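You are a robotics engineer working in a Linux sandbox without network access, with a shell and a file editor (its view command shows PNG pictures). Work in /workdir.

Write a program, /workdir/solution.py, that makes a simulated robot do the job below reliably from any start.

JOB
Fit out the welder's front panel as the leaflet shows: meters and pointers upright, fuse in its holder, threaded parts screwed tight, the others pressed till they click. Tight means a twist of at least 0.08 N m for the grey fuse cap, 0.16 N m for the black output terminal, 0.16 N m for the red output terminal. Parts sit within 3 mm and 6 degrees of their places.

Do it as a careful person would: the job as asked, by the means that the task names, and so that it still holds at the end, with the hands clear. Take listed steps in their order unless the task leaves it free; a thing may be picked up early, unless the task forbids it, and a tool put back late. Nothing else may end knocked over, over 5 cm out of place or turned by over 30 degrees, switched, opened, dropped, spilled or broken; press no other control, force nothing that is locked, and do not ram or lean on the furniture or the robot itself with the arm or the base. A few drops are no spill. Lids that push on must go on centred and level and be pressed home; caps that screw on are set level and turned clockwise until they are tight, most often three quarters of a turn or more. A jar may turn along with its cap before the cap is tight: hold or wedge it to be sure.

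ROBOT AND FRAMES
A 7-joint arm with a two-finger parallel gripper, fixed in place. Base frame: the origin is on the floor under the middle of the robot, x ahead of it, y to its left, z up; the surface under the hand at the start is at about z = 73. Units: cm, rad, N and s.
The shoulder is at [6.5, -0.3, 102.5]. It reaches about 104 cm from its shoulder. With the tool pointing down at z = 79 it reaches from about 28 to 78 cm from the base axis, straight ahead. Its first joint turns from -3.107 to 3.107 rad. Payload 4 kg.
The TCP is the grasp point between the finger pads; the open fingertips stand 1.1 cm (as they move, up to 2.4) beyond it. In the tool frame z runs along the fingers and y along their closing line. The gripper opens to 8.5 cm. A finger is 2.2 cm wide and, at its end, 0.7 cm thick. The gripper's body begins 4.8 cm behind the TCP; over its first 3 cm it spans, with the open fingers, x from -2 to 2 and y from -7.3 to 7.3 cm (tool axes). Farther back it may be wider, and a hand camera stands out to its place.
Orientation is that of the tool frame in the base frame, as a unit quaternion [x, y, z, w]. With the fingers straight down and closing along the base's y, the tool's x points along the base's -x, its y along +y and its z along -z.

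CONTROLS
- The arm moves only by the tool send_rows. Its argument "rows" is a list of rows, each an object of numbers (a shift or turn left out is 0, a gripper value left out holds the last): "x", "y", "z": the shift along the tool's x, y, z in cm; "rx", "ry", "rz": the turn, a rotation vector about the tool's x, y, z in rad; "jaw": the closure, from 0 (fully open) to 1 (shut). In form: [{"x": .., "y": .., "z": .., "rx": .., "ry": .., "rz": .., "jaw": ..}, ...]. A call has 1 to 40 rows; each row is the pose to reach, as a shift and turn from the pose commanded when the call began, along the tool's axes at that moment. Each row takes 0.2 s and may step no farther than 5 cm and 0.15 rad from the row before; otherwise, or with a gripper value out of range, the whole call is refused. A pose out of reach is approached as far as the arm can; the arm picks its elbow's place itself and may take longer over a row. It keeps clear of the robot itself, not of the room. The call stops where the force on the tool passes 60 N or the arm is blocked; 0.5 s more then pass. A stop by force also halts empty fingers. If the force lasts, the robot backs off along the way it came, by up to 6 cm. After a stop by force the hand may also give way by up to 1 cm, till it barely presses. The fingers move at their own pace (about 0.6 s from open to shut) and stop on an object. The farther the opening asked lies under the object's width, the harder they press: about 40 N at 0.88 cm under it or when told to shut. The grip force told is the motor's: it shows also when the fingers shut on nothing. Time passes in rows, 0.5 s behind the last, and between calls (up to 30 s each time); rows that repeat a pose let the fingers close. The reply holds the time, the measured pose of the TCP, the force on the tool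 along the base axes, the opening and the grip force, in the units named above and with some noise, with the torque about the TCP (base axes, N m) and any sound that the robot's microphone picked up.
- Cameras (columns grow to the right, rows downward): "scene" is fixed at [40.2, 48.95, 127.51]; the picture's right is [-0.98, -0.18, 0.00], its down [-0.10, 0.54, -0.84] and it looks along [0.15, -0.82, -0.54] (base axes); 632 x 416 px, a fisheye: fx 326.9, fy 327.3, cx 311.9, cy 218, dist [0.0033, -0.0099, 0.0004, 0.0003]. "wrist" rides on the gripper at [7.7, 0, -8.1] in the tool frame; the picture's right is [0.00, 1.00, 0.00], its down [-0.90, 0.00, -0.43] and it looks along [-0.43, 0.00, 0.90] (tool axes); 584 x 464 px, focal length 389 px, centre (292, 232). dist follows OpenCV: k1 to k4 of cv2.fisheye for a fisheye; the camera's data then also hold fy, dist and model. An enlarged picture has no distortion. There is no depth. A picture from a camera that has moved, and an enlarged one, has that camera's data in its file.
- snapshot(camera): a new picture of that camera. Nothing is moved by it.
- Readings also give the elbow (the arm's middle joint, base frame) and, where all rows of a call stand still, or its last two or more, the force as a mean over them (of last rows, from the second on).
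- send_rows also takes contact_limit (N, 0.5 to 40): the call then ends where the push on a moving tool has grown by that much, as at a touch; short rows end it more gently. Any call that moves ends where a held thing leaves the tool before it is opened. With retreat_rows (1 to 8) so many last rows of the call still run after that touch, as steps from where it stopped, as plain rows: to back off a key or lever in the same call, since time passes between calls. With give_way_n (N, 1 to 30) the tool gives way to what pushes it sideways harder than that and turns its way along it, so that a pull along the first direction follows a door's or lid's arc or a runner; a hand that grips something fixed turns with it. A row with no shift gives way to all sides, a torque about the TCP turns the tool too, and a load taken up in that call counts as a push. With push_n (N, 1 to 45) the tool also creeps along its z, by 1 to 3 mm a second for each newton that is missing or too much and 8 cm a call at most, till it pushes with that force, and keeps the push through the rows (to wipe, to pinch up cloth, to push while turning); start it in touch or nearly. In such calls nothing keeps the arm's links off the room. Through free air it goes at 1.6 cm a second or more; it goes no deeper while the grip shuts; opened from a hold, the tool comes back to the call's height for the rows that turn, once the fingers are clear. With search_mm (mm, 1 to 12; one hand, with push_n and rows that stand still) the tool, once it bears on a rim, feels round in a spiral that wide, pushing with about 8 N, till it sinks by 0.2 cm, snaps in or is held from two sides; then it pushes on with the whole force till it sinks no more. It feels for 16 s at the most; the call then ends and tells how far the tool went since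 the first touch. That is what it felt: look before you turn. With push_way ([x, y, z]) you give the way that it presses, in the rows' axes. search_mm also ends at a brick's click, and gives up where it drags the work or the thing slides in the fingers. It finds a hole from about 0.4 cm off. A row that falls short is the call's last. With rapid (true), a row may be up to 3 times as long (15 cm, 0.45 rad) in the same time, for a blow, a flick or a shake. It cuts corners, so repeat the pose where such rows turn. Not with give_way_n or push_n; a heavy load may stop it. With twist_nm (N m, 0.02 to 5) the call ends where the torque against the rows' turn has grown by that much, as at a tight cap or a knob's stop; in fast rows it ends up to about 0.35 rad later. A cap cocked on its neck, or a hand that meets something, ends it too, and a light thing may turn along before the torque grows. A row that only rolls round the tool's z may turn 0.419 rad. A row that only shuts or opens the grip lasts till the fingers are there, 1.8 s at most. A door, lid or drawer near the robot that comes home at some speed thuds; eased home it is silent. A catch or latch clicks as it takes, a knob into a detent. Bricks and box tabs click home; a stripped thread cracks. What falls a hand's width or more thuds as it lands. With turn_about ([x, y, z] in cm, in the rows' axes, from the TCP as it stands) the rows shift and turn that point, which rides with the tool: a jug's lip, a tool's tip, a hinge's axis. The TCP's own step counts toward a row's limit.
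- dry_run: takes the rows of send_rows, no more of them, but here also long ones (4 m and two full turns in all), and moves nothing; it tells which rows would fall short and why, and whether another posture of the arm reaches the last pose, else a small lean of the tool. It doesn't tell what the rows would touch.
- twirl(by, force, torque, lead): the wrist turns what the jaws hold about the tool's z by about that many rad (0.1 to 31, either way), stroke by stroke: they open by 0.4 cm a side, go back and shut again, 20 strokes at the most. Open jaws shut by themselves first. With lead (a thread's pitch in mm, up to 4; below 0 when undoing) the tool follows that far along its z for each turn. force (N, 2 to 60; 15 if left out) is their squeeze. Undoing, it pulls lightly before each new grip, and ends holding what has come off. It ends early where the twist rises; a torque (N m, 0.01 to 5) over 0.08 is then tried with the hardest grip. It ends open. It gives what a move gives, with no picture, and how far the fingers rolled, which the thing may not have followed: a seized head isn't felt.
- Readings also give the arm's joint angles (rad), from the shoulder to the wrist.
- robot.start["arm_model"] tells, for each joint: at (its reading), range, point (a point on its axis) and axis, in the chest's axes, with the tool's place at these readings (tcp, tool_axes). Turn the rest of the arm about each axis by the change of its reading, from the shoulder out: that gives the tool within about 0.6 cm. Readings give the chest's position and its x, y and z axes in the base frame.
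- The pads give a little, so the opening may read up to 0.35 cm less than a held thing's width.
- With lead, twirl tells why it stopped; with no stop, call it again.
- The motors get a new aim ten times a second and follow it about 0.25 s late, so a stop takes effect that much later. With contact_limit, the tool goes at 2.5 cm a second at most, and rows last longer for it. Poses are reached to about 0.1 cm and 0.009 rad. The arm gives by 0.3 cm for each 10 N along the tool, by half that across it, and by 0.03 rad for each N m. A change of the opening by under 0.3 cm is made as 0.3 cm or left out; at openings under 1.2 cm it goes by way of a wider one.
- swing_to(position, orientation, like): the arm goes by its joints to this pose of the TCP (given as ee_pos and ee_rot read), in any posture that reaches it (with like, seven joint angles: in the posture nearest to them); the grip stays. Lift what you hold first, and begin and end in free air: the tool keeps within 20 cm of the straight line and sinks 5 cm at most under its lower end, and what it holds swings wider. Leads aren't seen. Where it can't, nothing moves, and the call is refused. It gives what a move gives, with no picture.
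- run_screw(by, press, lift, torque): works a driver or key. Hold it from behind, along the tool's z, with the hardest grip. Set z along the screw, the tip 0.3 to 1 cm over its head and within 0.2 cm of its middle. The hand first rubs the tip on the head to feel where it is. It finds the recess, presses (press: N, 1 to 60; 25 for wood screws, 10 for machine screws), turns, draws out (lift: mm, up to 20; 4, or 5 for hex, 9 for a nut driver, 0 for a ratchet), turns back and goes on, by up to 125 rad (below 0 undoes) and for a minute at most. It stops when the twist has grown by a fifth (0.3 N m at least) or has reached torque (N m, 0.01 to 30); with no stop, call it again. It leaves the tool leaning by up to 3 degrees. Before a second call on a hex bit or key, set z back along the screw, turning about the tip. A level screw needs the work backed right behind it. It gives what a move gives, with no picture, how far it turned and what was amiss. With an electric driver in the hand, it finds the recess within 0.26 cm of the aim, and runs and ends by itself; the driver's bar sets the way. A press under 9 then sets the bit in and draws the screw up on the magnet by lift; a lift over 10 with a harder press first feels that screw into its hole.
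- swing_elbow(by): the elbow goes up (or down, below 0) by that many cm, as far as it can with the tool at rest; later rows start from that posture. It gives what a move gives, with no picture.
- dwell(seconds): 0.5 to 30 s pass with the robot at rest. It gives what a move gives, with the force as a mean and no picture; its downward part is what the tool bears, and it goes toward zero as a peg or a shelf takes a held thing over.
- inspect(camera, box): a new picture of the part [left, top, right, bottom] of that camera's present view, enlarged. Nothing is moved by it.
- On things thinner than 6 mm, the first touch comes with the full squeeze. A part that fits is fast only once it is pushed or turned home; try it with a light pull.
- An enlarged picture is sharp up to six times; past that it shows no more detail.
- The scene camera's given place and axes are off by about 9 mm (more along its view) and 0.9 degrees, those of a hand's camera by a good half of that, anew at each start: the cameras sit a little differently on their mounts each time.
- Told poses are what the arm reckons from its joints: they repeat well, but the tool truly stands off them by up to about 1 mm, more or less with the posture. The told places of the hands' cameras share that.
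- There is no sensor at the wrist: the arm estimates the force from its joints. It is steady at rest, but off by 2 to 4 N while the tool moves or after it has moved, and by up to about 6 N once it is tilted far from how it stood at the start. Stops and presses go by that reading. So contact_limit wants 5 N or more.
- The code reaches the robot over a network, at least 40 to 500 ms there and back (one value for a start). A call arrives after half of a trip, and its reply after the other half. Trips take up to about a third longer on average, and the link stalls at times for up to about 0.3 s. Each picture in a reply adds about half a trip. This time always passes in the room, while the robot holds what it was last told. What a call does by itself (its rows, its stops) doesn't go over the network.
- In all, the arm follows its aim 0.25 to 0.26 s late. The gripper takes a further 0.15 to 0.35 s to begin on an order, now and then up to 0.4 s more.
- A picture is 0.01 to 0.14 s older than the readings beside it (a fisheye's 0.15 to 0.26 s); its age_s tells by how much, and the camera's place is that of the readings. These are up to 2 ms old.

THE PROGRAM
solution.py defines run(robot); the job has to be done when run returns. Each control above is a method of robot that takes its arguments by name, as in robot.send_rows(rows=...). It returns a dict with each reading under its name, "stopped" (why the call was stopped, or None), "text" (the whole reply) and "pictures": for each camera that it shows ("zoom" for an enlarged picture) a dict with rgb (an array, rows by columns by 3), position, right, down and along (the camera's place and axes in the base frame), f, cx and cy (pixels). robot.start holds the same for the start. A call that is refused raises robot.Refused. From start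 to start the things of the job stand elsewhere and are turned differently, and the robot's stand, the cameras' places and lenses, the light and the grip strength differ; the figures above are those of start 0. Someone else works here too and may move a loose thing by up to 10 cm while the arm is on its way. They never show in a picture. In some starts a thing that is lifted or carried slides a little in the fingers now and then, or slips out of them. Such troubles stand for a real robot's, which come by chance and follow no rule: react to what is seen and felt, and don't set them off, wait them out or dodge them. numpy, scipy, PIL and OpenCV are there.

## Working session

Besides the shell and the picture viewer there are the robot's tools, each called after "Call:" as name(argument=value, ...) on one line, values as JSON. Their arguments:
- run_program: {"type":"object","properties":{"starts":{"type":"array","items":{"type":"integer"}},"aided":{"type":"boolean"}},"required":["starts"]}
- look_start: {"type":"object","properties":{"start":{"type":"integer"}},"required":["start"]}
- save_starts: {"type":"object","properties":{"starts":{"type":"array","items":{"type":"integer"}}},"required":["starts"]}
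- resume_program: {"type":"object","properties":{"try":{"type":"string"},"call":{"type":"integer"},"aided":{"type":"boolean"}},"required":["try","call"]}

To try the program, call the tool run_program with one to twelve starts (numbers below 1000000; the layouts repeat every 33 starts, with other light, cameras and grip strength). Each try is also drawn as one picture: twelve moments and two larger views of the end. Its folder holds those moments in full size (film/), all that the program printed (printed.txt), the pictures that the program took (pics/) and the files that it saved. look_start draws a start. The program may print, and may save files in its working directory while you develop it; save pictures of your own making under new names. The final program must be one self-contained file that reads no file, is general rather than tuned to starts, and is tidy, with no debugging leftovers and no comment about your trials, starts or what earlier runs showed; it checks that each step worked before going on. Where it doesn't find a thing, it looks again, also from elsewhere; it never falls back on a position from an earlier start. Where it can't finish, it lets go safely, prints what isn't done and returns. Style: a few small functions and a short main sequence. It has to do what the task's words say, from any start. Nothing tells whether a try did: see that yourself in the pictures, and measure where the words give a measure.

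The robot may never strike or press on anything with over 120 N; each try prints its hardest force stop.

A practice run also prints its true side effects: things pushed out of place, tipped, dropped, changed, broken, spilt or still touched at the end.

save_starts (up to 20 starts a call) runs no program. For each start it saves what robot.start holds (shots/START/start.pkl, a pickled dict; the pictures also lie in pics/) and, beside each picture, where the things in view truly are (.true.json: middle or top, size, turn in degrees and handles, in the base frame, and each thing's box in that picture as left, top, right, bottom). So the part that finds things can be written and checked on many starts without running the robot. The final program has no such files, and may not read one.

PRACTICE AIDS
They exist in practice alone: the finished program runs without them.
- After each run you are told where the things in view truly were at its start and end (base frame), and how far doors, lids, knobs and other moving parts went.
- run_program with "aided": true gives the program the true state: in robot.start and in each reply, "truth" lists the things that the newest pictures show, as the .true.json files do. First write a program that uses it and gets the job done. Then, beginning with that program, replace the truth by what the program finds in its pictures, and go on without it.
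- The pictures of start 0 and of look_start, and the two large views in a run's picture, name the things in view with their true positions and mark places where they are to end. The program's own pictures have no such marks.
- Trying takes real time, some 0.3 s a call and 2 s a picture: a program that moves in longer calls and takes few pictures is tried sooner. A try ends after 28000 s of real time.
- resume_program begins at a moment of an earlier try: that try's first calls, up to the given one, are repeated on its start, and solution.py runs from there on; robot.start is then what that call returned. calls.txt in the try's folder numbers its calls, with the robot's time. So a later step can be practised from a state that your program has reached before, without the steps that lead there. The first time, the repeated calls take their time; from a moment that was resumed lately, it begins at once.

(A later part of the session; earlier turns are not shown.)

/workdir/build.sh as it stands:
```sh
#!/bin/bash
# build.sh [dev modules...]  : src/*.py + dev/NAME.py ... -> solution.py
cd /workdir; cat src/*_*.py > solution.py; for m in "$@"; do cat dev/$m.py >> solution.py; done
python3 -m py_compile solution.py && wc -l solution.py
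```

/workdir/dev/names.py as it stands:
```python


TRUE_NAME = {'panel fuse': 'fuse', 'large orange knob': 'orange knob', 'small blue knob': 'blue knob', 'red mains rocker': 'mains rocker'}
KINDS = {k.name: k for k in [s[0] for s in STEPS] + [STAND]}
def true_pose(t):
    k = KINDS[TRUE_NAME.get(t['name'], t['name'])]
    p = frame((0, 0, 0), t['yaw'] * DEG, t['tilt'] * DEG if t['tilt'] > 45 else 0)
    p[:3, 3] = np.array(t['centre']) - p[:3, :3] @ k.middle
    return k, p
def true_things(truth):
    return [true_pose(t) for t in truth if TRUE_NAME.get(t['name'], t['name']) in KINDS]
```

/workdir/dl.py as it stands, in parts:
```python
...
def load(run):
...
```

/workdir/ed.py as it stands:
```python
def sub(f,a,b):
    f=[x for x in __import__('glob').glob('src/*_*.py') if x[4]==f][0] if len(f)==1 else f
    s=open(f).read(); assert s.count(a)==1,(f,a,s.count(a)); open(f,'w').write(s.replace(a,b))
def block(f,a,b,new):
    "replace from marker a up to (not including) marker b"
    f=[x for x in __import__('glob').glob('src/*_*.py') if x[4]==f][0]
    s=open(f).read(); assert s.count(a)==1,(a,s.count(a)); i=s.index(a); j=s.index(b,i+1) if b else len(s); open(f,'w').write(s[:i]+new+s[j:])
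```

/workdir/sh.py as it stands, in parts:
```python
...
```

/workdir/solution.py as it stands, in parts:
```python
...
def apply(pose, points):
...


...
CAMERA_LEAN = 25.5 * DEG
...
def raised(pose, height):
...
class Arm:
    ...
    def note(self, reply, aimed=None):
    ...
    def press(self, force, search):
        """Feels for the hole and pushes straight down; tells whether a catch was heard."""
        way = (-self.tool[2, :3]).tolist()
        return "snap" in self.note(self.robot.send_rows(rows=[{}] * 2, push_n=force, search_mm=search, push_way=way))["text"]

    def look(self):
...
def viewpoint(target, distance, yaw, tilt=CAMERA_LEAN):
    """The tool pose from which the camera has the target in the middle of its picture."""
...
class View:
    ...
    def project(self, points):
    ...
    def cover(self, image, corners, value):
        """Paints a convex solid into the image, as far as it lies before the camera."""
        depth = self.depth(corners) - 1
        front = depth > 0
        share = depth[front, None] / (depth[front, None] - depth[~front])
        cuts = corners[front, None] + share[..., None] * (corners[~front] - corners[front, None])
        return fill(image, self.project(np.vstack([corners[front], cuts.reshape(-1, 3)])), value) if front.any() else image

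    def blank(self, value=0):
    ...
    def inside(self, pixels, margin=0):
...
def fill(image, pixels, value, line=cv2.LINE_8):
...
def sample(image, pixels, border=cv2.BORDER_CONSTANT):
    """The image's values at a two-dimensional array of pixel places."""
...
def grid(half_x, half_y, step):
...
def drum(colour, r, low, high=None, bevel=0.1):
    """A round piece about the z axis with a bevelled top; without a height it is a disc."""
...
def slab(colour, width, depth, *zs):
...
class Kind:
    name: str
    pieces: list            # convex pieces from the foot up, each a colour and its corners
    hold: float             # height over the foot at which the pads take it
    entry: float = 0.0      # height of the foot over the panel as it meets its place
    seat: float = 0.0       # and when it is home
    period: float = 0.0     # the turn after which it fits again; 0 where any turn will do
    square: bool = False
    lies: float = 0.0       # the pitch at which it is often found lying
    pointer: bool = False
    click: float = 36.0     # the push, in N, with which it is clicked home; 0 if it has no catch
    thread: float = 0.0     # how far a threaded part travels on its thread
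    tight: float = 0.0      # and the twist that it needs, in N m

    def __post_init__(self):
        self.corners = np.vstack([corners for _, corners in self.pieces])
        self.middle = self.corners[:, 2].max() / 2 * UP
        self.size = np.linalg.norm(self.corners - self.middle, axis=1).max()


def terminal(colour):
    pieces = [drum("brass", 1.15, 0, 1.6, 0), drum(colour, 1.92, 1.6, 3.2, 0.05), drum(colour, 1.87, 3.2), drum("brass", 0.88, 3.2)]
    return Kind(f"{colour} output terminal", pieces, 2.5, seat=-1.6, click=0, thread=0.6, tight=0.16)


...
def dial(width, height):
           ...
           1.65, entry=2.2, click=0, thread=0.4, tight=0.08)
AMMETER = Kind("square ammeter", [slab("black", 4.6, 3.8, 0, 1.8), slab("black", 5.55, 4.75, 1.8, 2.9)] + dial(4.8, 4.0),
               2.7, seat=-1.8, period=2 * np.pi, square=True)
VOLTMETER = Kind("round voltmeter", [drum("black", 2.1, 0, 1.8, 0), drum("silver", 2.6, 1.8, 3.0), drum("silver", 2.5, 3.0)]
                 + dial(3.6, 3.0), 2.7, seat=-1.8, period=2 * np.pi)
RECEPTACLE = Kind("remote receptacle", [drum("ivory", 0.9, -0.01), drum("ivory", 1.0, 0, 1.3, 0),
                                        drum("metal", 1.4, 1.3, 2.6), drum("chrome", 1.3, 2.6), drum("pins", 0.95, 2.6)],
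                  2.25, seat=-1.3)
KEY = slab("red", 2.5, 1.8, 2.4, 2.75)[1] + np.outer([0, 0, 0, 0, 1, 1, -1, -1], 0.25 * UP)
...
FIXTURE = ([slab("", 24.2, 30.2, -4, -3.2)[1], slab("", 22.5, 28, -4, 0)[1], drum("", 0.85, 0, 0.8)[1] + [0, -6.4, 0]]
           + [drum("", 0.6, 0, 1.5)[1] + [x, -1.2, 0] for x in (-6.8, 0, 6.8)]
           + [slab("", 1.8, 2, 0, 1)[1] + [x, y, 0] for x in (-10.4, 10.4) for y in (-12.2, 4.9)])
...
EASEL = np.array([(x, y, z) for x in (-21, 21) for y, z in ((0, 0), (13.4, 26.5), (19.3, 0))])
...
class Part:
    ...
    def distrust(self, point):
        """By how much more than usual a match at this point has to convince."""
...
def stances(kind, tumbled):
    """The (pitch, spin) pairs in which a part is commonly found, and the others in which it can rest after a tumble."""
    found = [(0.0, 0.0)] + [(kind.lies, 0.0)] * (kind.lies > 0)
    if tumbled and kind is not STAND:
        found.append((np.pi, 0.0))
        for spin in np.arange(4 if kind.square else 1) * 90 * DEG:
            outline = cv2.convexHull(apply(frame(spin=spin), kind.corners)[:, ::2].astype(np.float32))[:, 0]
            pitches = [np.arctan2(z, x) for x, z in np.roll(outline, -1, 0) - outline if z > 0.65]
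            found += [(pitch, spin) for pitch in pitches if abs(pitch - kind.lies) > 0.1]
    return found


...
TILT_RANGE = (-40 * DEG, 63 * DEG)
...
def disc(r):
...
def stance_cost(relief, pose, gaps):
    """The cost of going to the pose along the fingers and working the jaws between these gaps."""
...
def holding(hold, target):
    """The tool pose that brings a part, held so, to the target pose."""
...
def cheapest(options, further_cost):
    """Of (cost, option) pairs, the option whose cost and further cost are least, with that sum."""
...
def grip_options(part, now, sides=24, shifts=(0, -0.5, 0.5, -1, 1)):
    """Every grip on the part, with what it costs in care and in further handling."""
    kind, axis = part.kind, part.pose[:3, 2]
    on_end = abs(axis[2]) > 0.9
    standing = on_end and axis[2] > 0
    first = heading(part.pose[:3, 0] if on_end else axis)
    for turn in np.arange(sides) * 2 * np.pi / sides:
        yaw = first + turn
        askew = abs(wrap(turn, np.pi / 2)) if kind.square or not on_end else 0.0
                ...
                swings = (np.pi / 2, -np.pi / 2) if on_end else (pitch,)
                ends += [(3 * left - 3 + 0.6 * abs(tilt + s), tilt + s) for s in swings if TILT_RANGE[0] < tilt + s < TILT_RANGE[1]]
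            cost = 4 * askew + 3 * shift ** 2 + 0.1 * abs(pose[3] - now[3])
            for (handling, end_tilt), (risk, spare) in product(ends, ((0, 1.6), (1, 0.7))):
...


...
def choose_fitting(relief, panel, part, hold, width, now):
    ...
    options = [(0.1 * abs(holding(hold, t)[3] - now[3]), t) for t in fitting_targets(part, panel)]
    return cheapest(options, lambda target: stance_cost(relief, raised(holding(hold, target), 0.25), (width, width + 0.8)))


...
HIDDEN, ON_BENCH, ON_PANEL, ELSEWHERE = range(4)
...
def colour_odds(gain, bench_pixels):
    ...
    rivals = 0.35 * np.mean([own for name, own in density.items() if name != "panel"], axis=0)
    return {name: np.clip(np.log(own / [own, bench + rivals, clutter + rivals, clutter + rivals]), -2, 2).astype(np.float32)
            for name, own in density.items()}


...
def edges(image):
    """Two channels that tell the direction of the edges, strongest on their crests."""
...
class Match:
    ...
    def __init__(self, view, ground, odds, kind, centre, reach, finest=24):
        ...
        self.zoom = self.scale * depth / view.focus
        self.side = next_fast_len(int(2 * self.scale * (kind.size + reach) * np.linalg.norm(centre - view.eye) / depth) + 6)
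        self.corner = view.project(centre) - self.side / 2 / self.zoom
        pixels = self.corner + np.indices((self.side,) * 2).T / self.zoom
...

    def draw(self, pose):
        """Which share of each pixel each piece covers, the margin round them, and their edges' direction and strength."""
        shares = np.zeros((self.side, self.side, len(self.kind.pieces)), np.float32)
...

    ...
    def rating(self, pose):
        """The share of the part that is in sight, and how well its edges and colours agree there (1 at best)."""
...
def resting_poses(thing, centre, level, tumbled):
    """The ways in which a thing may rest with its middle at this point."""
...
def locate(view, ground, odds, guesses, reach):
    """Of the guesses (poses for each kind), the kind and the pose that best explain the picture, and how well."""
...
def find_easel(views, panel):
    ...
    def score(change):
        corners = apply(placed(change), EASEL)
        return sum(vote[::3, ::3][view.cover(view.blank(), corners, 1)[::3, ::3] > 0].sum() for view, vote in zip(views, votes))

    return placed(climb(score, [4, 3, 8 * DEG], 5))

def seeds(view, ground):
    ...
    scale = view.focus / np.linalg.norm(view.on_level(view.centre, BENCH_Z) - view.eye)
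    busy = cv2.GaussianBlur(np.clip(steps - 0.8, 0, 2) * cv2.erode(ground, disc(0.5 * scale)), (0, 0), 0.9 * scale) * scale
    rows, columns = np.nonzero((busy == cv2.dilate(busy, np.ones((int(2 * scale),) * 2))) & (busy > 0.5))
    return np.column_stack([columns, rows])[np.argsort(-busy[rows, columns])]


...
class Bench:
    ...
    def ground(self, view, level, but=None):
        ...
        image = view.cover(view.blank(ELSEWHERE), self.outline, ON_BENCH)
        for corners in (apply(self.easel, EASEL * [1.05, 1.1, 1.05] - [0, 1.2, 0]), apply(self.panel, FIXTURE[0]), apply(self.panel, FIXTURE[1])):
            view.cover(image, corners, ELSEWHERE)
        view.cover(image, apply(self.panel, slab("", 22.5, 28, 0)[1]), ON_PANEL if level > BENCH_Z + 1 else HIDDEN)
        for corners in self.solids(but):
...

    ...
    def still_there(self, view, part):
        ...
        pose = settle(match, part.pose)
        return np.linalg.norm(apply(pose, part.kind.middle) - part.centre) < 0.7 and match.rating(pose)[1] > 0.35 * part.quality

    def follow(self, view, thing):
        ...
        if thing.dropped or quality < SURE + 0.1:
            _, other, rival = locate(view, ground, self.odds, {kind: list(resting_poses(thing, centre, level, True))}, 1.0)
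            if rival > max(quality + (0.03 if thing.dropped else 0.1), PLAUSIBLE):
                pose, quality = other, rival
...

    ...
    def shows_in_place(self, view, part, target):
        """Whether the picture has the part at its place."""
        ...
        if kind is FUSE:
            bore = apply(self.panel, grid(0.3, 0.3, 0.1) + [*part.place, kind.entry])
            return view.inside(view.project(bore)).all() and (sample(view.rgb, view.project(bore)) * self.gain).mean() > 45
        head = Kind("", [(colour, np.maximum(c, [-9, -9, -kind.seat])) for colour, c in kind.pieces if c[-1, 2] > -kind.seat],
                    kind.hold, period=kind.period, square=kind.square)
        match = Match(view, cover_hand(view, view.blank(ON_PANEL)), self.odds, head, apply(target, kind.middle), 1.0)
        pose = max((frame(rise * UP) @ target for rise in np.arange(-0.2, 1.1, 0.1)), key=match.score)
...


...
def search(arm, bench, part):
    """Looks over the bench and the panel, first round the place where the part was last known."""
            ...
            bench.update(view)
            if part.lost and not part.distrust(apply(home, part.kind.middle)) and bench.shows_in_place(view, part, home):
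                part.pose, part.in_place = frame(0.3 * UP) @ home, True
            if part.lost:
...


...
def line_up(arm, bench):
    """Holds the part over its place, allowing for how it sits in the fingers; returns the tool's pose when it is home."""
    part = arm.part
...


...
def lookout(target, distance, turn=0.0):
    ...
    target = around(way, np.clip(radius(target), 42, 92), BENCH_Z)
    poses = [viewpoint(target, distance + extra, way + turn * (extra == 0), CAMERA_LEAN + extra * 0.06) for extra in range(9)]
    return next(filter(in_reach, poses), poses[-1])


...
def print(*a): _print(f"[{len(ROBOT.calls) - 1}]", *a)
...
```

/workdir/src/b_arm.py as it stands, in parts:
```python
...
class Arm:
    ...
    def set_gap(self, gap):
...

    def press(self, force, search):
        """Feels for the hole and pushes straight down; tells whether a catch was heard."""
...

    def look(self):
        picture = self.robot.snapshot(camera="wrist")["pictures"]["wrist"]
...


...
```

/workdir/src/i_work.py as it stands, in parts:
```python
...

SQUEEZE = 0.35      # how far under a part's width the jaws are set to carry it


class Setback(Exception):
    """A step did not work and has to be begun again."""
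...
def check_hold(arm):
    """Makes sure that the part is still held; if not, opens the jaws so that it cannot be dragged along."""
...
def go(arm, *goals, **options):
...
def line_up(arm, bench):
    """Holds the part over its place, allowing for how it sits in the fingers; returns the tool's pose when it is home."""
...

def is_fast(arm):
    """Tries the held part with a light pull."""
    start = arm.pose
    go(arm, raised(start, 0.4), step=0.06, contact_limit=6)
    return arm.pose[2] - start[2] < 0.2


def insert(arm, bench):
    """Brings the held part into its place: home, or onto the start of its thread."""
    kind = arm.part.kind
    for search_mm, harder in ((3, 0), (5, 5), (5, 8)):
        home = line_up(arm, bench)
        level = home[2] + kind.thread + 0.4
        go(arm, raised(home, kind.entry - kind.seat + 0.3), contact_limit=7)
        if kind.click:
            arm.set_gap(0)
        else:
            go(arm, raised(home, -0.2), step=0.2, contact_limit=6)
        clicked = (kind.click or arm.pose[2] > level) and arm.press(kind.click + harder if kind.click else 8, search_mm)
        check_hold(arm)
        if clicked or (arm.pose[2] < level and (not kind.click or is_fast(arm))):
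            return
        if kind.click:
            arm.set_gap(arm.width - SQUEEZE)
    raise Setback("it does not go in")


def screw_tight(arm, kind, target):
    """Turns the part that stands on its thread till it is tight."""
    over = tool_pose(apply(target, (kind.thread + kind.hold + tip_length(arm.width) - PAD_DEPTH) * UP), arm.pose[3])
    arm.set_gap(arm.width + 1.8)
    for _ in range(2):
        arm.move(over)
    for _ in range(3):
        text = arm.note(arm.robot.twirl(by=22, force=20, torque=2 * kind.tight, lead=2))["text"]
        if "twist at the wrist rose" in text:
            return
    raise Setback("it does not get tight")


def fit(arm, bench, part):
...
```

```bash
cd /workdir && export OMP_NUM_THREADS=1 && ./build.sh >/dev/null && cp solution.py before_tidy.py && cat > e.py <<'E'
from ed import *
sub('b','''        return "snap" in self.note(self.robot.send_rows(rows=[{}] * 2, push_n=force, search_mm=search, push_way=way))["text"]
''','''        reply = self.robot.send_rows(rows=[{}] * 2, push_n=force, search_mm=search, push_way=way)
        return "snap" in self.note(reply)["text"]
''')
sub('c','''        return fill(image, self.project(np.vstack([corners[front], cuts.reshape(-1, 3)])), value) if front.any() else image
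''','''        shown = np.vstack([corners[front], cuts.reshape(-1, 3)])
        return fill(image, self.project(shown), value) if front.any() else image
''')
sub('e','''drum(colour, 1.87, 3.2), drum("brass", 0.88, 3.2)]''','''drum(colour, 1.87, 3.2),
              drum("brass", 0.88, 3.2)]''')
sub('e','''VOLTMETER = Kind("round voltmeter", [drum("black", 2.1, 0, 1.8, 0), drum("silver", 2.6, 1.8, 3.0), drum("silver", 2.5, 3.0)]
                 + dial(3.6, 3.0), 2.7, seat=-1.8, period=2 * np.pi)''','''VOLTMETER = Kind("round voltmeter", [drum("black", 2.1, 0, 1.8, 0), drum("silver", 2.6, 1.8, 3.0),
                                     drum("silver", 2.5, 3.0), *dial(3.6, 3.0)], 2.7, seat=-1.8, period=2 * np.pi)''')
sub('e','''AMMETER = Kind("square ammeter", [slab("black", 4.6, 3.8, 0, 1.8), slab("black", 5.55, 4.75, 1.8, 2.9)] + dial(4.8, 4.0),
               2.7, seat=-1.8, period=2 * np.pi, square=True)''','''AMMETER = Kind("square ammeter", [slab("black", 4.6, 3.8, 0, 1.8), slab("black", 5.55, 4.75, 1.8, 2.9),
                                  *dial(4.8, 4.0)], 2.7, seat=-1.8, period=2 * np.pi, square=True)''')
sub('e','''                                        drum("metal", 1.4, 1.3, 2.6), drum("chrome", 1.3, 2.6), drum("pins", 0.95, 2.6)],
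                  2.25, seat=-1.3)''','''                                        drum("metal", 1.4, 1.3, 2.6), drum("chrome", 1.3, 2.6),
                                        drum("pins", 0.95, 2.6)], 2.25, seat=-1.3)''')
sub('e','''# the pitch at which it is often found lying''','''# the pitch at which it lies on its side, if it tips easily''')
sub('e','''"""The (pitch, spin) pairs in which a part is commonly found, and the others in which it can rest after a tumble."""''',
 '''"""The (pitch, spin) pairs in which a part rests when laid out, and the further ones after a tumble."""''')
sub('f','''                ends += [(3 * left - 3 + 0.6 * abs(tilt + s), tilt + s) for s in swings if TILT_RANGE[0] < tilt + s < TILT_RANGE[1]]
''','''                ends += [(3 * left - 3 + 0.6 * abs(tilt + swing), tilt + swing) for swing in swings
                         if TILT_RANGE[0] < tilt + swing < TILT_RANGE[1]]
''')
sub('f','''    return cheapest(options, lambda target: stance_cost(relief, raised(holding(hold, target), 0.25), (width, width + 0.8)))
''','''    gaps = (width, width + 0.8)
    return cheapest(options, lambda target: stance_cost(relief, raised(holding(hold, target), 0.25), gaps))
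''')
sub('g','''    return {name: np.clip(np.log(own / [own, bench + rivals, clutter + rivals, clutter + rivals]), -2, 2).astype(np.float32)
            for name, own in density.items()}
''','''    grounds = [bench + rivals, clutter + rivals, clutter + rivals]
    return {name: np.log(own / [own, *grounds]).clip(-2, 2).astype(np.float32) for name, own in density.items()}
''')
sub('g','''        self.side = next_fast_len(int(2 * self.scale * (kind.size + reach) * np.linalg.norm(centre - view.eye) / depth) + 6)
''','''        span = 2 * self.scale * (kind.size + reach) * np.linalg.norm(centre - view.eye) / depth
        self.side = next_fast_len(int(span) + 6)
''')
sub('g','''"""Which share of each pixel each piece covers, the margin round them, and their edges' direction and strength."""''',
 '''"""The share of each pixel that each piece covers, the margin round them, and their edges."""''')
sub('g','''        return sum(vote[::3, ::3][view.cover(view.blank(), corners, 1)[::3, ::3] > 0].sum() for view, vote in zip(views, votes))
''','''        return sum(vote[::3, ::3][view.cover(view.blank(), corners, 1)[::3, ::3] > 0].sum()
                   for view, vote in zip(views, votes))
''')
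sub('g','''    busy = cv2.GaussianBlur(np.clip(steps - 0.8, 0, 2) * cv2.erode(ground, disc(0.5 * scale)), (0, 0), 0.9 * scale) * scale
''','''    steps = np.clip(steps - 0.8, 0, 2) * cv2.erode(ground, disc(0.5 * scale))
    busy = cv2.GaussianBlur(steps, (0, 0), 0.9 * scale) * scale
''')
sub('h','''        for corners in (apply(self.easel, EASEL * [1.05, 1.1, 1.05] - [0, 1.2, 0]), apply(self.panel, FIXTURE[0]), apply(self.panel, FIXTURE[1])):
            view.cover(image, corners, ELSEWHERE)
''','''        view.cover(image, apply(self.easel, EASEL * [1.05, 1.1, 1.05] - [0, 1.2, 0]), ELSEWHERE)
        for corners in FIXTURE[:2]:
            view.cover(image, apply(self.panel, corners), ELSEWHERE)
''')
sub('h','''        return np.linalg.norm(apply(pose, part.kind.middle) - part.centre) < 0.7 and match.rating(pose)[1] > 0.35 * part.quality
''','''        shift = np.linalg.norm(apply(pose, part.kind.middle) - part.centre)
        return shift < 0.7 and match.rating(pose)[1] > 0.35 * part.quality
''')
sub('h','''            _, other, rival = locate(view, ground, self.odds, {kind: list(resting_poses(thing, centre, level, True))}, 1.0)
''','''            guesses = {kind: list(resting_poses(thing, centre, level, True))}
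            _, other, rival = locate(view, ground, self.odds, guesses, 1.0)
''')
sub('h','''            bore = apply(self.panel, grid(0.3, 0.3, 0.1) + [*part.place, kind.entry])
            return view.inside(view.project(bore)).all() and (sample(view.rgb, view.project(bore)) * self.gain).mean() > 45
        head = Kind("", [(colour, np.maximum(c, [-9, -9, -kind.seat])) for colour, c in kind.pieces if c[-1, 2] > -kind.seat],
                    kind.hold, period=kind.period, square=kind.square)
''','''            bore = view.project(apply(self.panel, grid(0.3, 0.3, 0.1) + [*part.place, kind.entry]))
            return view.inside(bore).all() and (sample(view.rgb, bore) * self.gain).mean() > 45
        pieces = [(colour, np.maximum(c, [-9, -9, -kind.seat])) for colour, c in kind.pieces if c[-1, 2] > -kind.seat]
        head = Kind("", pieces, kind.hold, period=kind.period, square=kind.square)
''')
sub('i','''            if part.lost and not part.distrust(apply(home, part.kind.middle)) and bench.shows_in_place(view, part, home):
''','''            may_be_home = part.lost and not part.distrust(apply(home, part.kind.middle))
            if may_be_home and bench.shows_in_place(view, part, home):
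''')
sub('i','''"""Holds the part over its place, allowing for how it sits in the fingers; returns the tool's pose when it is home."""''',
 '''"""Holds the part over its place, as it sits in the fingers; returns the tool pose that brings it home."""''')
sub('j','''    poses = [viewpoint(target, distance + extra, way + turn * (extra == 0), CAMERA_LEAN + extra * 0.06) for extra in range(9)]
''','''    poses = [viewpoint(target, distance + extra, way + turn * (extra == 0), CAMERA_LEAN + extra * 0.06)
             for extra in range(9)]
''')
E
python3 e.py && ./build.sh && awk 'length>120{print FILENAME":"FNR": "length}' src/*_*.py; python3 - <<'E'
import ast,re,collections
src=open('/workdir/solution.py').read(); tree=ast.parse(src)
defs=set()
for n in ast.walk(tree):
    if isinstance(n,(ast.FunctionDef,ast.ClassDef)): defs.add(n.name)
    if isinstance(n,ast.Name) and isinstance(n.ctx,ast.Store) and n.id.isupper(): defs.add(n.id)
    if isinstance(n,(ast.Import,ast.ImportFrom)): defs|={(a.asname or a.name) for a in n.names}
cnt=collections.Counter(re.findall(r'\w+',src))
print('unused:',[d for d in defs if cnt[d]<2])
print('longest:',sorted([(n.end_lineno-n.lineno+1,n.name) for n in ast.walk(tree) if isinstance(n,ast.FunctionDef)])[-8:])
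print([l for l in src.split('\n') if re.search(r'truth|pickle|open\(|TODO|debug|start \d|run \d',l)])
E
```

```text
1468 solution.py
unused: ['run', '__post_init__']
longest: [(19, 'follow'), (20, 'fit'), (21, 'aim_at'), (21, 'search'), (21, 'see_held'), (22, 'take'), (23, 'choose_way'), (25, 'grip_options')]
[]
```

```bash
cd /workdir && export OMP_NUM_THREADS=1 && cat > t52.py <<'E'
"presses: snaps heard, repeats, fuse seated, hardest force"
from dl import *
import collections
tot=collections.Counter(); fz=[]; fm=0
for d in sorted(glob.glob('runs/02[5689]*_start*'))+sorted(glob.glob('runs/03*_start*')):
    run=d[5:]
    if not os.path.exists(d+'/calls.pkl'): continue
    calls,note=load(run); f=None
    for i,c in enumerate(calls):
        r=c[2]; name=c[3].split('|')[0]
        if 'wrist_force' in r: fm=max(fm,np.linalg.norm(r['wrist_force']))
        if 'push_n' in c[1]:
            ok='snap' in r['text']; tot[name.split()[-1],c[1]['push_n'],ok]+=1
            if not ok and c[1]['push_n']>8: print(run,i,name,c[1]['push_n'],[l for l in r['text'].split('\n') if 'touch' in l or 'stop' in l])
        if name=='grey fuse cap' and 'take' in c[3] or 'let_go' in c[3] and name=='fuse':
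            t=[t for t in r.get('truth',[]) if t['name']=='panel fuse']
            if t: f=(t[0]['centre'][2],t[0]['tilt'])
    fz.append(f)
print(dict(tot)); print(collections.Counter(fz),fm)
E
python3 t52.py
```

```text
025_start1 298 red pilot light 36.0 ['the tool went since the first touch: [-0.04, -0.05, 0.0]']
025_start20 131 square ammeter 36.0 ['the tool went since the first touch: [-0.05, 0.04, -0.01]']
025_start20 279 red pilot light 36.0 ['the tool went since the first touch: [0.01, 0.08, 0.0]']
025_start26 124 square ammeter 36.0 ['the tool went since the first touch: [-0.02, 0.01, -0.01]']
025_start27 141 round voltmeter 36.0 ['the tool went since the first touch: [-0.03, 0.02, 0.0]']
025_start28 327 mains rocker 36.0 ['the tool went since the first touch: [0.0, -0.04, 0.0]']
026_start16 296 red pilot light 36.0 ['the tool went since the first touch: [-0.07, 0.02, 0.0]']
026_start21 137 square ammeter 36.0 ['the tool went since the first touch: [-0.02, 0.0, -0.01]']
026_start32 299 remote receptacle 36.0 ['the tool went since the first touch: [-0.03, -0.06, 0.0]']
028_start102 149 square ammeter 36.0 ['the tool went since the first touch: [-0.02, 0.03, 0.0]']
028_start103 123 square ammeter 36.0 ['the tool went since the first touch: [-0.02, 0.06, 0.0]']
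028_start109 266 remote receptacle 36.0 ['the tool went since the first touch: [0.02, -0.08, 0.0]']
028_start50 285 remote receptacle 36.0 ['the tool went since the first touch: [-0.05, 0.03, 0.0]']
029_start119 124 square ammeter 36.0 ['the tool went since the first touch: [-0.04, 0.03, -0.01]']
029_start119 266 red pilot light 36.0 ['the tool went since the first touch: [-0.08, 0.01, 0.0]']
029_start121 303 remote receptacle 36.0 ['the tool went since the first touch: [0.0, -0.07, 0.0]']
{('ammeter', 36.0, True): 34, ('voltmeter', 36.0, True): 39, ('light', 36.0, True): 116, ('light', 36.0, False): 4, ('receptacle', 36.0, True): 36, ('rocker', 36.0, True): 39, ('knob', 23, True): 120, ('terminal', 8, False): 11, ('ammeter', 36.0, False): 6, ('voltmeter', 36.0, False): 1, ('rocker', 36.0, False): 1, ('receptacle', 36.0, False): 4}
Counter({(77.3, 0): 41, (77.3, 180): 1}) 10.522832318344713
```

```bash
cd /workdir && export OMP_NUM_THREADS=1 && W=60 python3 tr.py 028_start102 145 153; W=60 python3 tr.py 029_start119 262 269;  W=60 python3 tr.py 028_start50 281 288; W=60 python3 tr.py 028_start105 146 156 | tail -8; python3 - <<'E'
from dl import *
calls,note=load('028_start102')
print(calls[149][2]['text']); print(calls[150][1]); print(calls[150][2]['text']); print([t for t in calls[152][2]['truth'] if 'ammeter' in t['name']])
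E
```

```text
146 line_up t524 [57.87 -33.6 84.42] y45 t1 g4.80 Fz-1  T[57.9 -33.6 81.7] -135 1 
147 insert t526 [57.85 -33.63 81.59] y45 t1 g4.80 Fz-1  T[57.9 -33.6 78.8] -135 0 
148 set_gap t527 [57.87 -33.61 81.55] y45 t1 g4.80 Fz-0  T[57.9 -33.6 78.8] -135 1 
149 press t546 [57.85 -33.61 79.57] y44 t0 g4.80 Fz5 went: [-0.02 0.03 0.0] T[57.9 -33.6 76.8] -136 0 
150 is_fast t548 [57.85 -33.61 79.58] y44 t0 g4.80 Fz-0  T[57.9 -33.6 76.8] -136 0 
151 set_gap t549 [57.66 -33.59 79.48] y44 t-0 g5.60 Fz-0  T[57.8 -33.6 76.8] -136 0 
152 let_go t551 [57.56 -33.57 87.02] y44 t-0 g5.60 Fz1  T[57.8 -33.6 76.8] -136 0 
   grip [ 28.5  -48.85  77.11] [-69.   0.] 5.2 None
263 line_up t786 [54.97 -2.16 84.06] y-0 t-0 g2.01 Fz-3  T[54.9 -2.1 81.6] 176 0 
264 insert t788 [54.92 -2.18 81.19] y-0 t-0 g2.01 Fz-2  T[54.8 -2.1 78.7] 176 1 
265 set_gap t790 [54.93 -2.18 81.22] y-0 t-0 g2.01 Fz-2  T[54.8 -2.1 78.7] 176 0 
266 press t808 [54.85 -2.12 79.79] y-2 t1 g2.01 Fz7 went: [-0.08 0.01 0.0] T[54.9 -2.1 77.3] 175 1 
267 is_fast t810 [54.88 -2.11 79.8] y-1 t1 g2.01 Fz-1  T[54.9 -2.1 77.3] 176 1 
268 set_gap t812 [54.88 -2.11 79.8] y-1 t0 g2.85 Fz-2  T[54.9 -2.1 77.3] 176 0 
269 let_go t814 [54.48 -1.87 87.36] y0 t-0 g2.85 Fz-4  T[54.9 -2.1 77.3] 176 0 
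282 line_up t782 [49.3 21.09 84.02] y0 t0 g2.81 Fz0  T[49.2 21.1 81.4] 132 1 
283 insert t784 [49.38 21.06 81.13] y0 t0 g2.81 Fz1  T[49.3 21.1 78.5] 132 1 
284 set_gap t785 [49.39 21.06 81.12] y0 t0 g2.81 Fz1  T[49.3 21.1 78.5] 132 1 
285 press t803 [49.32 21.1 79.64] y-1 t1 g2.81 Fz8 went: [-0.05 0.03 0.0] T[49.3 21.1 77.0] 131 1 
286 is_fast t805 [49.32 21.11 79.66] y-0 t1 g2.81 Fz3  T[49.3 21.1 77.0] 131 1 
287 set_gap t807 [49.32 21.09 79.67] y-0 t1 g3.64 Fz0  T[49.3 21.1 77.0] 131 0 
288 let_go t808 [48.82 21.27 87.32] y0 t0 g3.64 Fz-0  T[49.3 21.1 77.0] 131 0 
149 wait t505 [74.7 21.86 79.52] y90 t10 g4.80 Fz2  T[74.7 22.1 76.7] -90 0 
150 set_gap t507 [74.7 21.86 79.52] y90 t10 g5.60 Fz0  T[74.7 22.1 76.7] -90 0 
151 let_go t508 [74.8 20.42 87.38] y90 t10 g5.60 Fz1  T[74.7 22.1 76.7] -90 0 
   grip [67.75 -9.69 77.11] [-7.  0.] 5.2 None
153 relax t511 [74.78 20.42 87.35] y90 t10 g5.60 Fz0  T[67.8 -9.7 74.5] 158 0 
154 aim_at t515 [67.8 -9.68 85.12] y-7 t0 g8.51 Fz1  T[67.8 -9.7 74.5] 158 0 
   grip [67.81 -9.58 77.11] [-7.  0.] 5.2 None
156 take t519 [67.82 -9.54 82.06] y-7 t0 g6.80 Fz-0  T[67.8 -9.7 74.5] 158 0 
time_s: 545.5
ee_pos: [57.85, -33.61, 79.57]
ee_rot: [0.927, 0.376, 0.001, 0.002]
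wrist_force: [2.5, -1.6, 5.0]
mean force: [-0.02, -1.59, 6.7]
moment: [-0.04, 0.45, 0.63]
finger_gap: 4.8
gripper_force: 37.7
joint angles: [-0.696, 0.986, -0.267, 1.129, 0.257, 1.054, 1.189]
elbow: [32.49, -22.9, 125.81]
joints allow a turn about the tool's z of: [4.887, -2.269]
the tool went since the first touch: [-0.02, 0.03, 0.0]
chest position: [0.01, 0.01, 102.48]
chest axes: [[1.0, 0.0, 0.0001], [0.0, 1.0, 0.0], [-0.0001, 0.0, 1.0]]
{'rows': [{'x': 1.998581005935307e-05, 'y': 0.00025467632266895635, 'z': -0.0571422861197135, 'rx': 0.004456850128862081, 'ry': 3.3232843553557167e-16, 'rz': 1.5588063804539316e-06}, {'x': 3.9971620132916996e-05, 'y': 0.0005093526453379127, 'z': -0.114284572239427, 'rx': 0.004456850128862081, 'ry': 3.3232843553557167e-16, 'rz': 1.5588063804539316e-06}, {'x': 5.9957430210033635e-05, 'y': 0.000764028968006869, 'z': -0.1714268583591405, 'rx': 0.004456850128862081, 'ry': 3.3232843553557167e-16, 'rz': 1.5588063804539316e-06}, {'x': 7.994324028359756e-05, 'y': 0.0010187052906758254, 'z': -0.2285691444788398, 'rx': 0.004456850128862081, 'ry': 3.3232843553557167e-16, 'rz': 1.5588063804539316e-06}, {'x': 9.992905035716149e-05, 'y': 0.0012733816133447817, 'z': -0.2857114305985675, 'rx': 0.004456850128862081, 'ry': 3.3232843553557167e-16, 'rz': 1.5588063804539316e-06}, {'x': 0.00011991486043427813, 'y': 0.001528057936013738, 'z': -0.3428537167182668, 'rx': 0.004456850128862081, 'ry': 3.3232843553557167e-16, 'rz': 1.5588063804539316e-06}, {'x': 0.00013990067050784205, 'y': 0.0017827342586826944, 'z': -0.3999960028379945, 'rx': 0.004456850128862081, 'ry': 3.3232843553557167e-16, 'rz': 1.5588063804539316e-06}], 'contact_limit': 6}
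time_s: 547.6
ee_pos: [57.85, -33.61, 79.58]
ee_rot: [0.927, 0.376, 0.001, 0.0]
wrist_force: [4.4, -2.3, -0.5]
moment: [-0.11, 0.23, 0.17]
finger_gap: 4.8
gripper_force: 37.8
joint angles: [-0.7, 0.988, -0.269, 1.126, 0.255, 1.058, 1.194]
elbow: [32.4, -22.99, 125.8]
joints allow a turn about the tool's z of: [4.887, -2.269]
chest position: [0.02, 0.01, 102.48]
chest axes: [[1.0, 0.0, 0.0], [0.0, 1.0, 0.0], [0.0, 0.0, 1.0]]
[{'name': 'square ammeter', 'centre': [57.8, -33.6, 76.8], 'size': [5.6, 4.8, 3.0], 'yaw': -136.0, 'tilt': 0, 'foot_top_z': [75.3, 78.3]}]
```

```bash
cd /workdir
cat > solution.py <<'E'
import numpy as np
def run(robot):
    def show(tag, r):
        T=[t for t in r.get('truth',[]) if np.linalg.norm(np.subtract(t['centre'][:2],r['ee_pos'][:2]))<1.5]
        print(tag, r['time_s'], r['ee_pos'], r['wrist_force'], r['finger_gap'], r['stopped'], [l for l in r['text'].split('\n') if 'heard' in l or 'mean f' in l], [(t['centre'],t['yaw'],t['tilt']) for t in T])
    def pull():
        for _ in range(2): show('pull', robot.send_rows(rows=[{'z':-0.0625*i} for i in range(1,9)], contact_limit=6))
    robot.snapshot(camera='wrist')
    show('down', robot.send_rows(rows=[{'z':0.2*i} for i in range(1,14)], contact_limit=6))
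    show('dwell', robot.dwell(seconds=0.5))
    show('press', robot.send_rows(rows=[{}]*2, push_n=36))
    show('dwell', robot.dwell(seconds=0.5))
    pull()
    show('dwell', robot.dwell(seconds=0.5))
    show('open', robot.send_rows(rows=[{'jaw':1-(robot.start['finger_gap']+0.8)/8.5}]))
E
```

```text
(no output)
```

Call:
resume_program(try="028_start102", call=148, aided=true)

```text
start 102: the program ran to its end; ended at 541 s after 9 calls; force stops 0; side effects: none; picture: runs/030_start102/film.png
truly, at the start (base frame, cm): panel fuse middle [68.7, -31.1, 74.9], turned 2.0 degrees; square ammeter middle [75.8, -23.1, 74.5], turned 36.0 degrees; round voltmeter middle [28.6, -48.9, 74.5], turned 67.0 degrees; green pilot light middle [39.2, -56.3, 74.1], turned -176.0 degrees; yellow pilot light middle [75.3, -6.6, 74.1], turned -57.0 degrees; red pilot light middle [66.6, -7.0, 74.1], turned -113.0 degrees; large orange knob middle [39.2, -44.7, 74.0], turned -36.0 degrees; small blue knob middle [29.9, -22.6, 74.0], turned -23.0 degrees; small blue knob middle [23.6, -29.7, 74.0], turned -160.0 degrees; red mains rocker middle [72.6, -14.2, 74.5], turned 76.0 degrees; remote receptacle middle [63.3, -14.0, 74.3], turned -27.0 degrees; grey fuse cap middle [19.0, -33.7, 74.3], turned 95.0 degrees; black output terminal middle [35.8, -12.2, 74.6], turned -178.0 degrees; red output terminal middle [29.7, -38.0, 74.6], turned 67.0 degrees; fuse stand middle [52.7, -6.7, 73.8], turned -135.0 degrees
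truly, at the end (base frame, cm): square ammeter middle [57.9, -33.6, 76.8], turned -135.0 degrees; round voltmeter middle [28.6, -48.9, 74.5], turned 67.0 degrees; green pilot light middle [39.2, -56.3, 74.1], turned -176.0 degrees; yellow pilot light middle [75.3, -6.6, 74.1], turned -57.0 degrees; red pilot light middle [66.6, -7.0, 74.1], turned -113.0 degrees; large orange knob middle [39.2, -44.7, 74.0], turned -36.0 degrees; small blue knob middle [29.9, -22.6, 74.0], turned -23.0 degrees; small blue knob middle [23.6, -29.7, 74.0], turned -160.0 degrees; red mains rocker middle [72.6, -14.2, 74.5], turned 76.0 degrees; remote receptacle middle [63.3, -14.0, 74.3], turned -27.0 degrees; grey fuse cap middle [43.6, -25.9, 78.3], turned 98.0 degrees; black output terminal middle [43.8, -19.0, 77.0], turned -177.0 degrees; red output terminal middle [36.7, -26.1, 77.0], turned 52.0 degrees; panel leaflet middle [64.6, -59.1, 86.3], turned -134.0 degrees; fuse stand middle [52.7, -6.7, 73.8], turned -135.0 degrees
down 530.3 [57.81, -33.6, 79.62] [1.6, -0.8, -0.3] 4.8 stopped in row 12: the force on the tool changed by as much as was asked; the commanded pose now lies on the row's line, as far along as the tool got [] [([57.9, -33.6, 76.9], -135.0, 0)]
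dwell 531.5 [57.83, -33.62, 79.67] [1.4, -0.9, 0.7] 4.8 None ['mean force: [1.72, -0.43, -0.07]'] [([57.9, -33.6, 76.9], -135.0, 1)]
press 532.5 [57.88, -33.62, 79.56] [-5.1, 0.4, 16.3] 4.8 None ['mean force: [-2.89, -0.69, 10.12]'] [([57.9, -33.6, 76.8], -135.0, 0)]
dwell 533.7 [57.88, -33.62, 79.56] [-5.1, 0.4, 16.2] 4.8 None ['mean force: [-5.02, 0.38, 16.23]'] [([57.9, -33.6, 76.8], -135.0, 0)]
pull 536.0 [57.88, -33.62, 79.57] [-2.5, -1.2, 9.1] 4.8 None [] [([57.9, -33.6, 76.8], -135.0, 0)]
pull 538.3 [57.87, -33.62, 79.58] [-0.2, -2.9, 2.2] 4.8 None [] [([57.9, -33.6, 76.8], -135.0, 0)]
dwell 539.5 [57.87, -33.62, 79.58] [-0.1, -2.8, 2.1] 4.8 None ['mean force: [-0.17, -2.83, 2.06]'] [([57.9, -33.6, 76.8], -135.0, 0)]
open 540.8 [57.91, -33.57, 79.47] [1.9, -0.7, -1.1] 5.6 None ['mean force: [1.21, -1.74, 0.42]'] [([57.9, -33.6, 76.8], -135.0, 0)]
```

```bash
cd /workdir && cat > solution.py <<'E'
import numpy as np
def run(robot):
    def show(tag, r):
        T=[t for t in r.get('truth',[]) if np.linalg.norm(np.subtract(t['centre'][:2],r['ee_pos'][:2]))<1.5]
        print(tag, r['time_s'], r['ee_pos'], r['wrist_force'], r['finger_gap'], (r['stopped'] or '')[:40], [l for l in r['text'].split('\n') if 'heard' in l], [(t['centre'],t['yaw'],t['tilt']) for t in T])
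    def pull():
        for _ in range(2): show('pull', robot.send_rows(rows=[{'z':-0.1*i} for i in range(1,11)], contact_limit=6))
    robot.snapshot(camera='wrist')
    show('down', robot.send_rows(rows=[{'z':0.2*i} for i in range(1,14)], contact_limit=6))
    show('press', robot.send_rows(rows=[{}]*12, push_n=36))
    show('release', robot.send_rows(rows=[{}]*12, push_n=1))
    pull()
    show('open', robot.send_rows(rows=[{'jaw':1-(robot.start['finger_gap']+0.8)/8.5}]))
E
```

```text
(no output)
```

Call:
resume_program(try="028_start102", call=148, aided=true)

```text
start 102: the program ran to its end; ended at 542 s after 7 calls; force stops 0; side effects: none; picture: runs/031_start102/film.png
truly, at the start (base frame, cm): panel fuse middle [68.7, -31.1, 74.9], turned 2.0 degrees; square ammeter middle [75.8, -23.1, 74.5], turned 36.0 degrees; round voltmeter middle [28.6, -48.9, 74.5], turned 67.0 degrees; green pilot light middle [39.2, -56.3, 74.1], turned -176.0 degrees; yellow pilot light middle [75.3, -6.6, 74.1], turned -57.0 degrees; red pilot light middle [66.6, -7.0, 74.1], turned -113.0 degrees; large orange knob middle [39.2, -44.7, 74.0], turned -36.0 degrees; small blue knob middle [29.9, -22.6, 74.0], turned -23.0 degrees; small blue knob middle [23.6, -29.7, 74.0], turned -160.0 degrees; red mains rocker middle [72.6, -14.2, 74.5], turned 76.0 degrees; remote receptacle middle [63.3, -14.0, 74.3], turned -27.0 degrees; grey fuse cap middle [19.0, -33.7, 74.3], turned 95.0 degrees; black output terminal middle [35.8, -12.2, 74.6], turned -178.0 degrees; red output terminal middle [29.7, -38.0, 74.6], turned 67.0 degrees; fuse stand middle [52.7, -6.7, 73.8], turned -135.0 degrees
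truly, at the end (base frame, cm): square ammeter middle [57.8, -33.6, 76.7], turned -135.0 degrees; round voltmeter middle [28.6, -48.9, 74.5], turned 67.0 degrees; green pilot light middle [39.2, -56.3, 74.1], turned -176.0 degrees; yellow pilot light middle [75.3, -6.6, 74.1], turned -57.0 degrees; red pilot light middle [66.6, -7.0, 74.1], turned -113.0 degrees; large orange knob middle [39.2, -44.7, 74.0], turned -36.0 degrees; small blue knob middle [29.9, -22.6, 74.0], turned -23.0 degrees; small blue knob middle [23.6, -29.7, 74.0], turned -160.0 degrees; red mains rocker middle [72.6, -14.2, 74.5], turned 76.0 degrees; remote receptacle middle [63.3, -14.0, 74.3], turned -27.0 degrees; grey fuse cap middle [43.6, -25.9, 78.3], turned 98.0 degrees; black output terminal middle [43.8, -19.0, 77.0], turned -177.0 degrees; red output terminal middle [36.7, -26.1, 77.0], turned 52.0 degrees; panel leaflet middle [64.6, -59.1, 86.3], turned -134.0 degrees; fuse stand middle [52.7, -6.7, 73.8], turned -135.0 degrees
down 530.3 [57.81, -33.6, 79.69] [1.1, -1.0, -1.3] 4.8 stopped in row 12: the force on the tool [] [([57.9, -33.6, 76.9], -135.0, 0)]
press 533.4 [57.84, -33.63, 79.48] [-12.1, 5.0, 35.2] 4.8  ['heard: snap'] [([57.8, -33.6, 76.7], -135.0, 0)]
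release 536.5 [57.83, -33.63, 79.48] [-0.1, -2.6, 1.4] 4.8  [] [([57.8, -33.6, 76.7], -135.0, 0)]
pull 538.2 [57.83, -33.63, 79.48] [0.5, -1.4, 1.3] 4.8 stopped in row 5: the force on the tool  [] [([57.8, -33.6, 76.7], -135.0, 0)]
pull 539.9 [57.83, -33.63, 79.48] [0.7, -1.3, 1.2] 4.8 stopped in row 5: the force on the tool  [] [([57.8, -33.6, 76.7], -135.0, 0)]
open 541.4 [57.88, -33.53, 79.47] [-0.5, -0.1, 0.5] 5.6  [] [([57.8, -33.6, 76.7], -135.0, 0)]
```

```bash
cd /workdir && export OMP_NUM_THREADS=1 && cat > e.py <<'E'
from ed import *
block('b','    def press(self','    def look(self','''    def press(self, force, **options):
        """Pushes straight down with that force; tells whether a catch was heard."""
        rows = [{}] * (2 if "search_mm" in options else 12)
        reply = self.robot.send_rows(rows=rows, push_n=force, push_way=(-self.tool[2, :3]).tolist(), **options)
        return "snap" in self.note(reply)["text"]

''')
block('i','def is_fast(arm)','def screw_tight','''def is_fast(arm):
    """Tries the held part with a light pull."""
    start = arm.pose
    go(arm, raised(start, 1.2), step=0.1, contact_limit=6)
    return arm.pose[2] - start[2] < 0.3


def click_in(arm, home, search_mm, force):
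    """Presses the held part home; tells whether its catch has taken."""
    arm.set_gap(0)
    clicked = arm.press(force, search_mm=search_mm)
    if not clicked:
        # A part that went straight in has had only the light push of the search.
        clicked = arm.pose[2] < home[2] + SUNK and arm.press(force)
        arm.press(1)
    check_hold(arm)
    if clicked or (arm.pose[2] < home[2] + SUNK and is_fast(arm)):
        return True
    arm.set_gap(arm.width - SQUEEZE)
    return False


def ease_in(arm, home, search_mm):
    """Lowers the held part into its holder or onto the start of its thread; tells whether it got there."""
    level = home[2] + arm.part.kind.thread + SUNK
    go(arm, raised(home, -0.2), step=0.2, contact_limit=6)
    if arm.pose[2] > level:
        arm.press(8, search_mm=search_mm)
        check_hold(arm)
    return arm.pose[2] < level


def insert(arm, bench):
    """Brings the held part into its place, feeling wider and pressing harder at each try."""
    kind = arm.part.kind
    for search_mm, harder in ((3, 0), (5, 5), (5, 8)):
        home = line_up(arm, bench)
        go(arm, raised(home, kind.entry - kind.seat + 0.3), contact_limit=7)
        if click_in(arm, home, search_mm, kind.click + harder) if kind.click else ease_in(arm, home, search_mm):
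            return
    raise Setback("it does not go in")


''')
sub('i','''SQUEEZE = 0.35      # how far under a part's width the jaws are set to carry it
''','''SQUEEZE = 0.35      # how far under a part's width the jaws are set to carry it
SUNK = 0.4          # a part that stands less than this over its seat is in its hole
''')
E
python3 e.py && ./build.sh && sed -n '/^def is_fast/,/^def screw_tight/p' src/i_work.py | tail -8 && python3 tr.py 028_start102 38 50 | cut -c1-120 && cat > solution.py <<'E'
import numpy as np
def run(robot):
    def show(tag, r):
        T=[t for t in r.get('truth',[]) if np.linalg.norm(np.subtract(t['centre'][:2],r['ee_pos'][:2]))<1.5]
        print(tag, r['time_s'], r['ee_pos'], r['wrist_force'], r['finger_gap'], (r['stopped'] or '')[:40], [l for l in r['text'].split('\n') if 'heard' in l], [(t['centre'],t['yaw'],t['tilt']) for t in T])
    robot.snapshot(camera='wrist')
    show('shut', robot.send_rows(rows=[{'jaw':1}]))
    for f in (12,22,34):
        show('press', robot.send_rows(rows=[{}]*12, push_n=f))
    show('release', robot.send_rows(rows=[{}]*12, push_n=1))
    show('pull', robot.send_rows(rows=[{'z':-0.1*i} for i in range(1,11)], contact_limit=6))
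E
```

```text
1485 solution.py
        home = line_up(arm, bench)
        go(arm, raised(home, kind.entry - kind.seat + 0.3), contact_limit=7)
        if click_in(arm, home, search_mm, kind.click + harder) if kind.click else ease_in(arm, home, search_mm):
            return
    raise Setback("it does not go in")


def screw_tight(arm, kind, target):
38 wait t83 [51.76 -32.34 96.76] y-35 t-0 g8.51 Fz1   
40 look_round t84 [44.79 -27.26 95.13] y-35 t26 g8.51 Fz-2   
41 wait t86 [44.74 -27.35 95.13] y-35 t26 g8.51 Fz-3   
43 look_round t90 [47.74 -28.9 99.44] y65 t15 g8.51 Fz2   
44 wait t91 [47.74 -28.91 99.44] y64 t15 g8.51 Fz2   
   grip [ 68.63 -31.11  78.1 ] [30.  0.] 1.0 None
46 relax t110 [47.73 -28.91 99.45] y64 t15 g8.51 Fz-0  T[68.7 -31.1 74.9] 2 0 
47 aim_at t112 [68.63 -31.13 86.02] y30 t0 g8.51 Fz-0  T[68.7 -31.1 74.9] 2 0 
   grip [ 68.69 -31.1   78.1 ] [30.  0.] 1.0 None
49 take t116 [68.66 -31.13 83.1] y30 t0 g2.62 Fz0  T[68.7 -31.1 74.9] 2 0 
50 take t119 [68.64 -31.16 78.09] y30 t0 g2.62 Fz1  T[68.7 -31.1 74.9] 2 0 
```

```bash
cd /workdir && export OMP_NUM_THREADS=1 && python3 tr.py 028_start102 54 61 | cut -c1-130
```

```text
54 line_up t125 [43.53 -25.83 85.3] y30 t0 g0.99 Fz-1  T[43.6 -25.8 82.1] 2 0 
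56 line_up t126 [43.48 -25.93 85.2] y30 t0 g0.99 Fz-0  T[43.5 -25.9 82.0] 2 0 
57 insert t128 [43.44 -25.91 83.2] y30 t0 g0.99 Fz1  T[43.5 -25.9 80.0] 2 0 
58 insert t132 [43.5 -25.87 80.46] y30 t0 g0.99 Fz5  T[43.6 -25.9 77.3] 2 0 
59 set_gap t133 [43.49 -25.87 80.46] y30 t0 g1.79 Fz1  T[43.5 -25.9 77.3] 2 0 
60 let_go t135 [43.52 -25.81 88.39] y30 t0 g1.79 Fz0  T[43.5 -25.9 77.3] 2 0 
   grip [ 19.06 -33.73  76.41] [30.  0.] 2.5 None
```

Call:
resume_program(try="028_start102", call=58, aided=true)

```text
start 102: the program ran to its end; ended at 148 s after 7 calls; force stops 0; side effects: panel fuse is still touched; picture: runs/032_start102/film.png
truly, at the start (base frame, cm): panel fuse middle [68.7, -31.1, 74.9], turned 2.0 degrees; square ammeter middle [75.8, -23.1, 74.5], turned 36.0 degrees; round voltmeter middle [28.6, -48.9, 74.5], turned 67.0 degrees; green pilot light middle [39.2, -56.3, 74.1], turned -176.0 degrees; yellow pilot light middle [75.3, -6.6, 74.1], turned -57.0 degrees; red pilot light middle [66.6, -7.0, 74.1], turned -113.0 degrees; large orange knob middle [39.2, -44.7, 74.0], turned -36.0 degrees; small blue knob middle [29.9, -22.6, 74.0], turned -23.0 degrees; small blue knob middle [23.6, -29.7, 74.0], turned -160.0 degrees; red mains rocker middle [72.6, -14.2, 74.5], turned 76.0 degrees; remote receptacle middle [63.3, -14.0, 74.3], turned -27.0 degrees; grey fuse cap middle [19.0, -33.7, 74.3], turned 95.0 degrees; black output terminal middle [35.8, -12.2, 74.6], turned -178.0 degrees; red output terminal middle [29.7, -38.0, 74.6], turned 67.0 degrees; fuse stand middle [52.7, -6.7, 73.8], turned -135.0 degrees
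truly, at the end (base frame, cm): panel fuse middle [43.5, -25.9, 78.4], turned 2.0 degrees; square ammeter middle [75.8, -23.1, 74.5], turned 36.0 degrees; round voltmeter middle [28.6, -48.9, 74.5], turned 67.0 degrees; green pilot light middle [39.2, -56.3, 74.1], turned -176.0 degrees; yellow pilot light middle [75.3, -6.6, 74.1], turned -57.0 degrees; red pilot light middle [66.6, -7.0, 74.1], turned -113.0 degrees; large orange knob middle [39.2, -44.7, 74.0], turned -36.0 degrees; small blue knob middle [29.9, -22.6, 74.0], turned -23.0 degrees; small blue knob middle [23.6, -29.7, 74.0], turned -160.0 degrees; red mains rocker middle [72.6, -14.2, 74.5], turned 76.0 degrees; remote receptacle middle [63.3, -14.0, 74.3], turned -27.0 degrees; grey fuse cap middle [19.0, -33.7, 74.3], turned 95.0 degrees; black output terminal middle [35.8, -12.2, 74.6], turned -178.0 degrees; red output terminal middle [29.7, -38.0, 74.6], turned 67.0 degrees; panel leaflet middle [64.6, -59.1, 86.3], turned -134.0 degrees
shut 133.3 [43.5, -25.89, 80.47] [1.3, 0.7, 5.4] 0.99  [] [([43.6, -25.9, 77.3], 2.0, 0)]
press 136.4 [43.53, -25.92, 80.46] [0.7, 1.2, 12.9] 0.99  [] [([43.6, -25.9, 77.3], 2.0, 0)]
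press 139.5 [43.54, -25.93, 80.45] [-1.3, 2.6, 20.9] 0.99  [] [([43.6, -25.9, 77.3], 2.0, 0)]
press 142.6 [43.58, -25.92, 80.22] [-4.3, 4.6, 34.1] 0.99  [] [([43.6, -25.9, 77.3], 2.0, 0)]
release 145.7 [43.51, -25.88, 80.32] [1.6, 1.1, 0.6] 0.99  [] [([43.6, -25.9, 77.4], 2.0, 0)]
pull 148.3 [43.5, -25.84, 81.33] [0.9, -0.3, -1.8] 0.99  [] [([43.5, -25.9, 78.4], 2.0, 0)]
```

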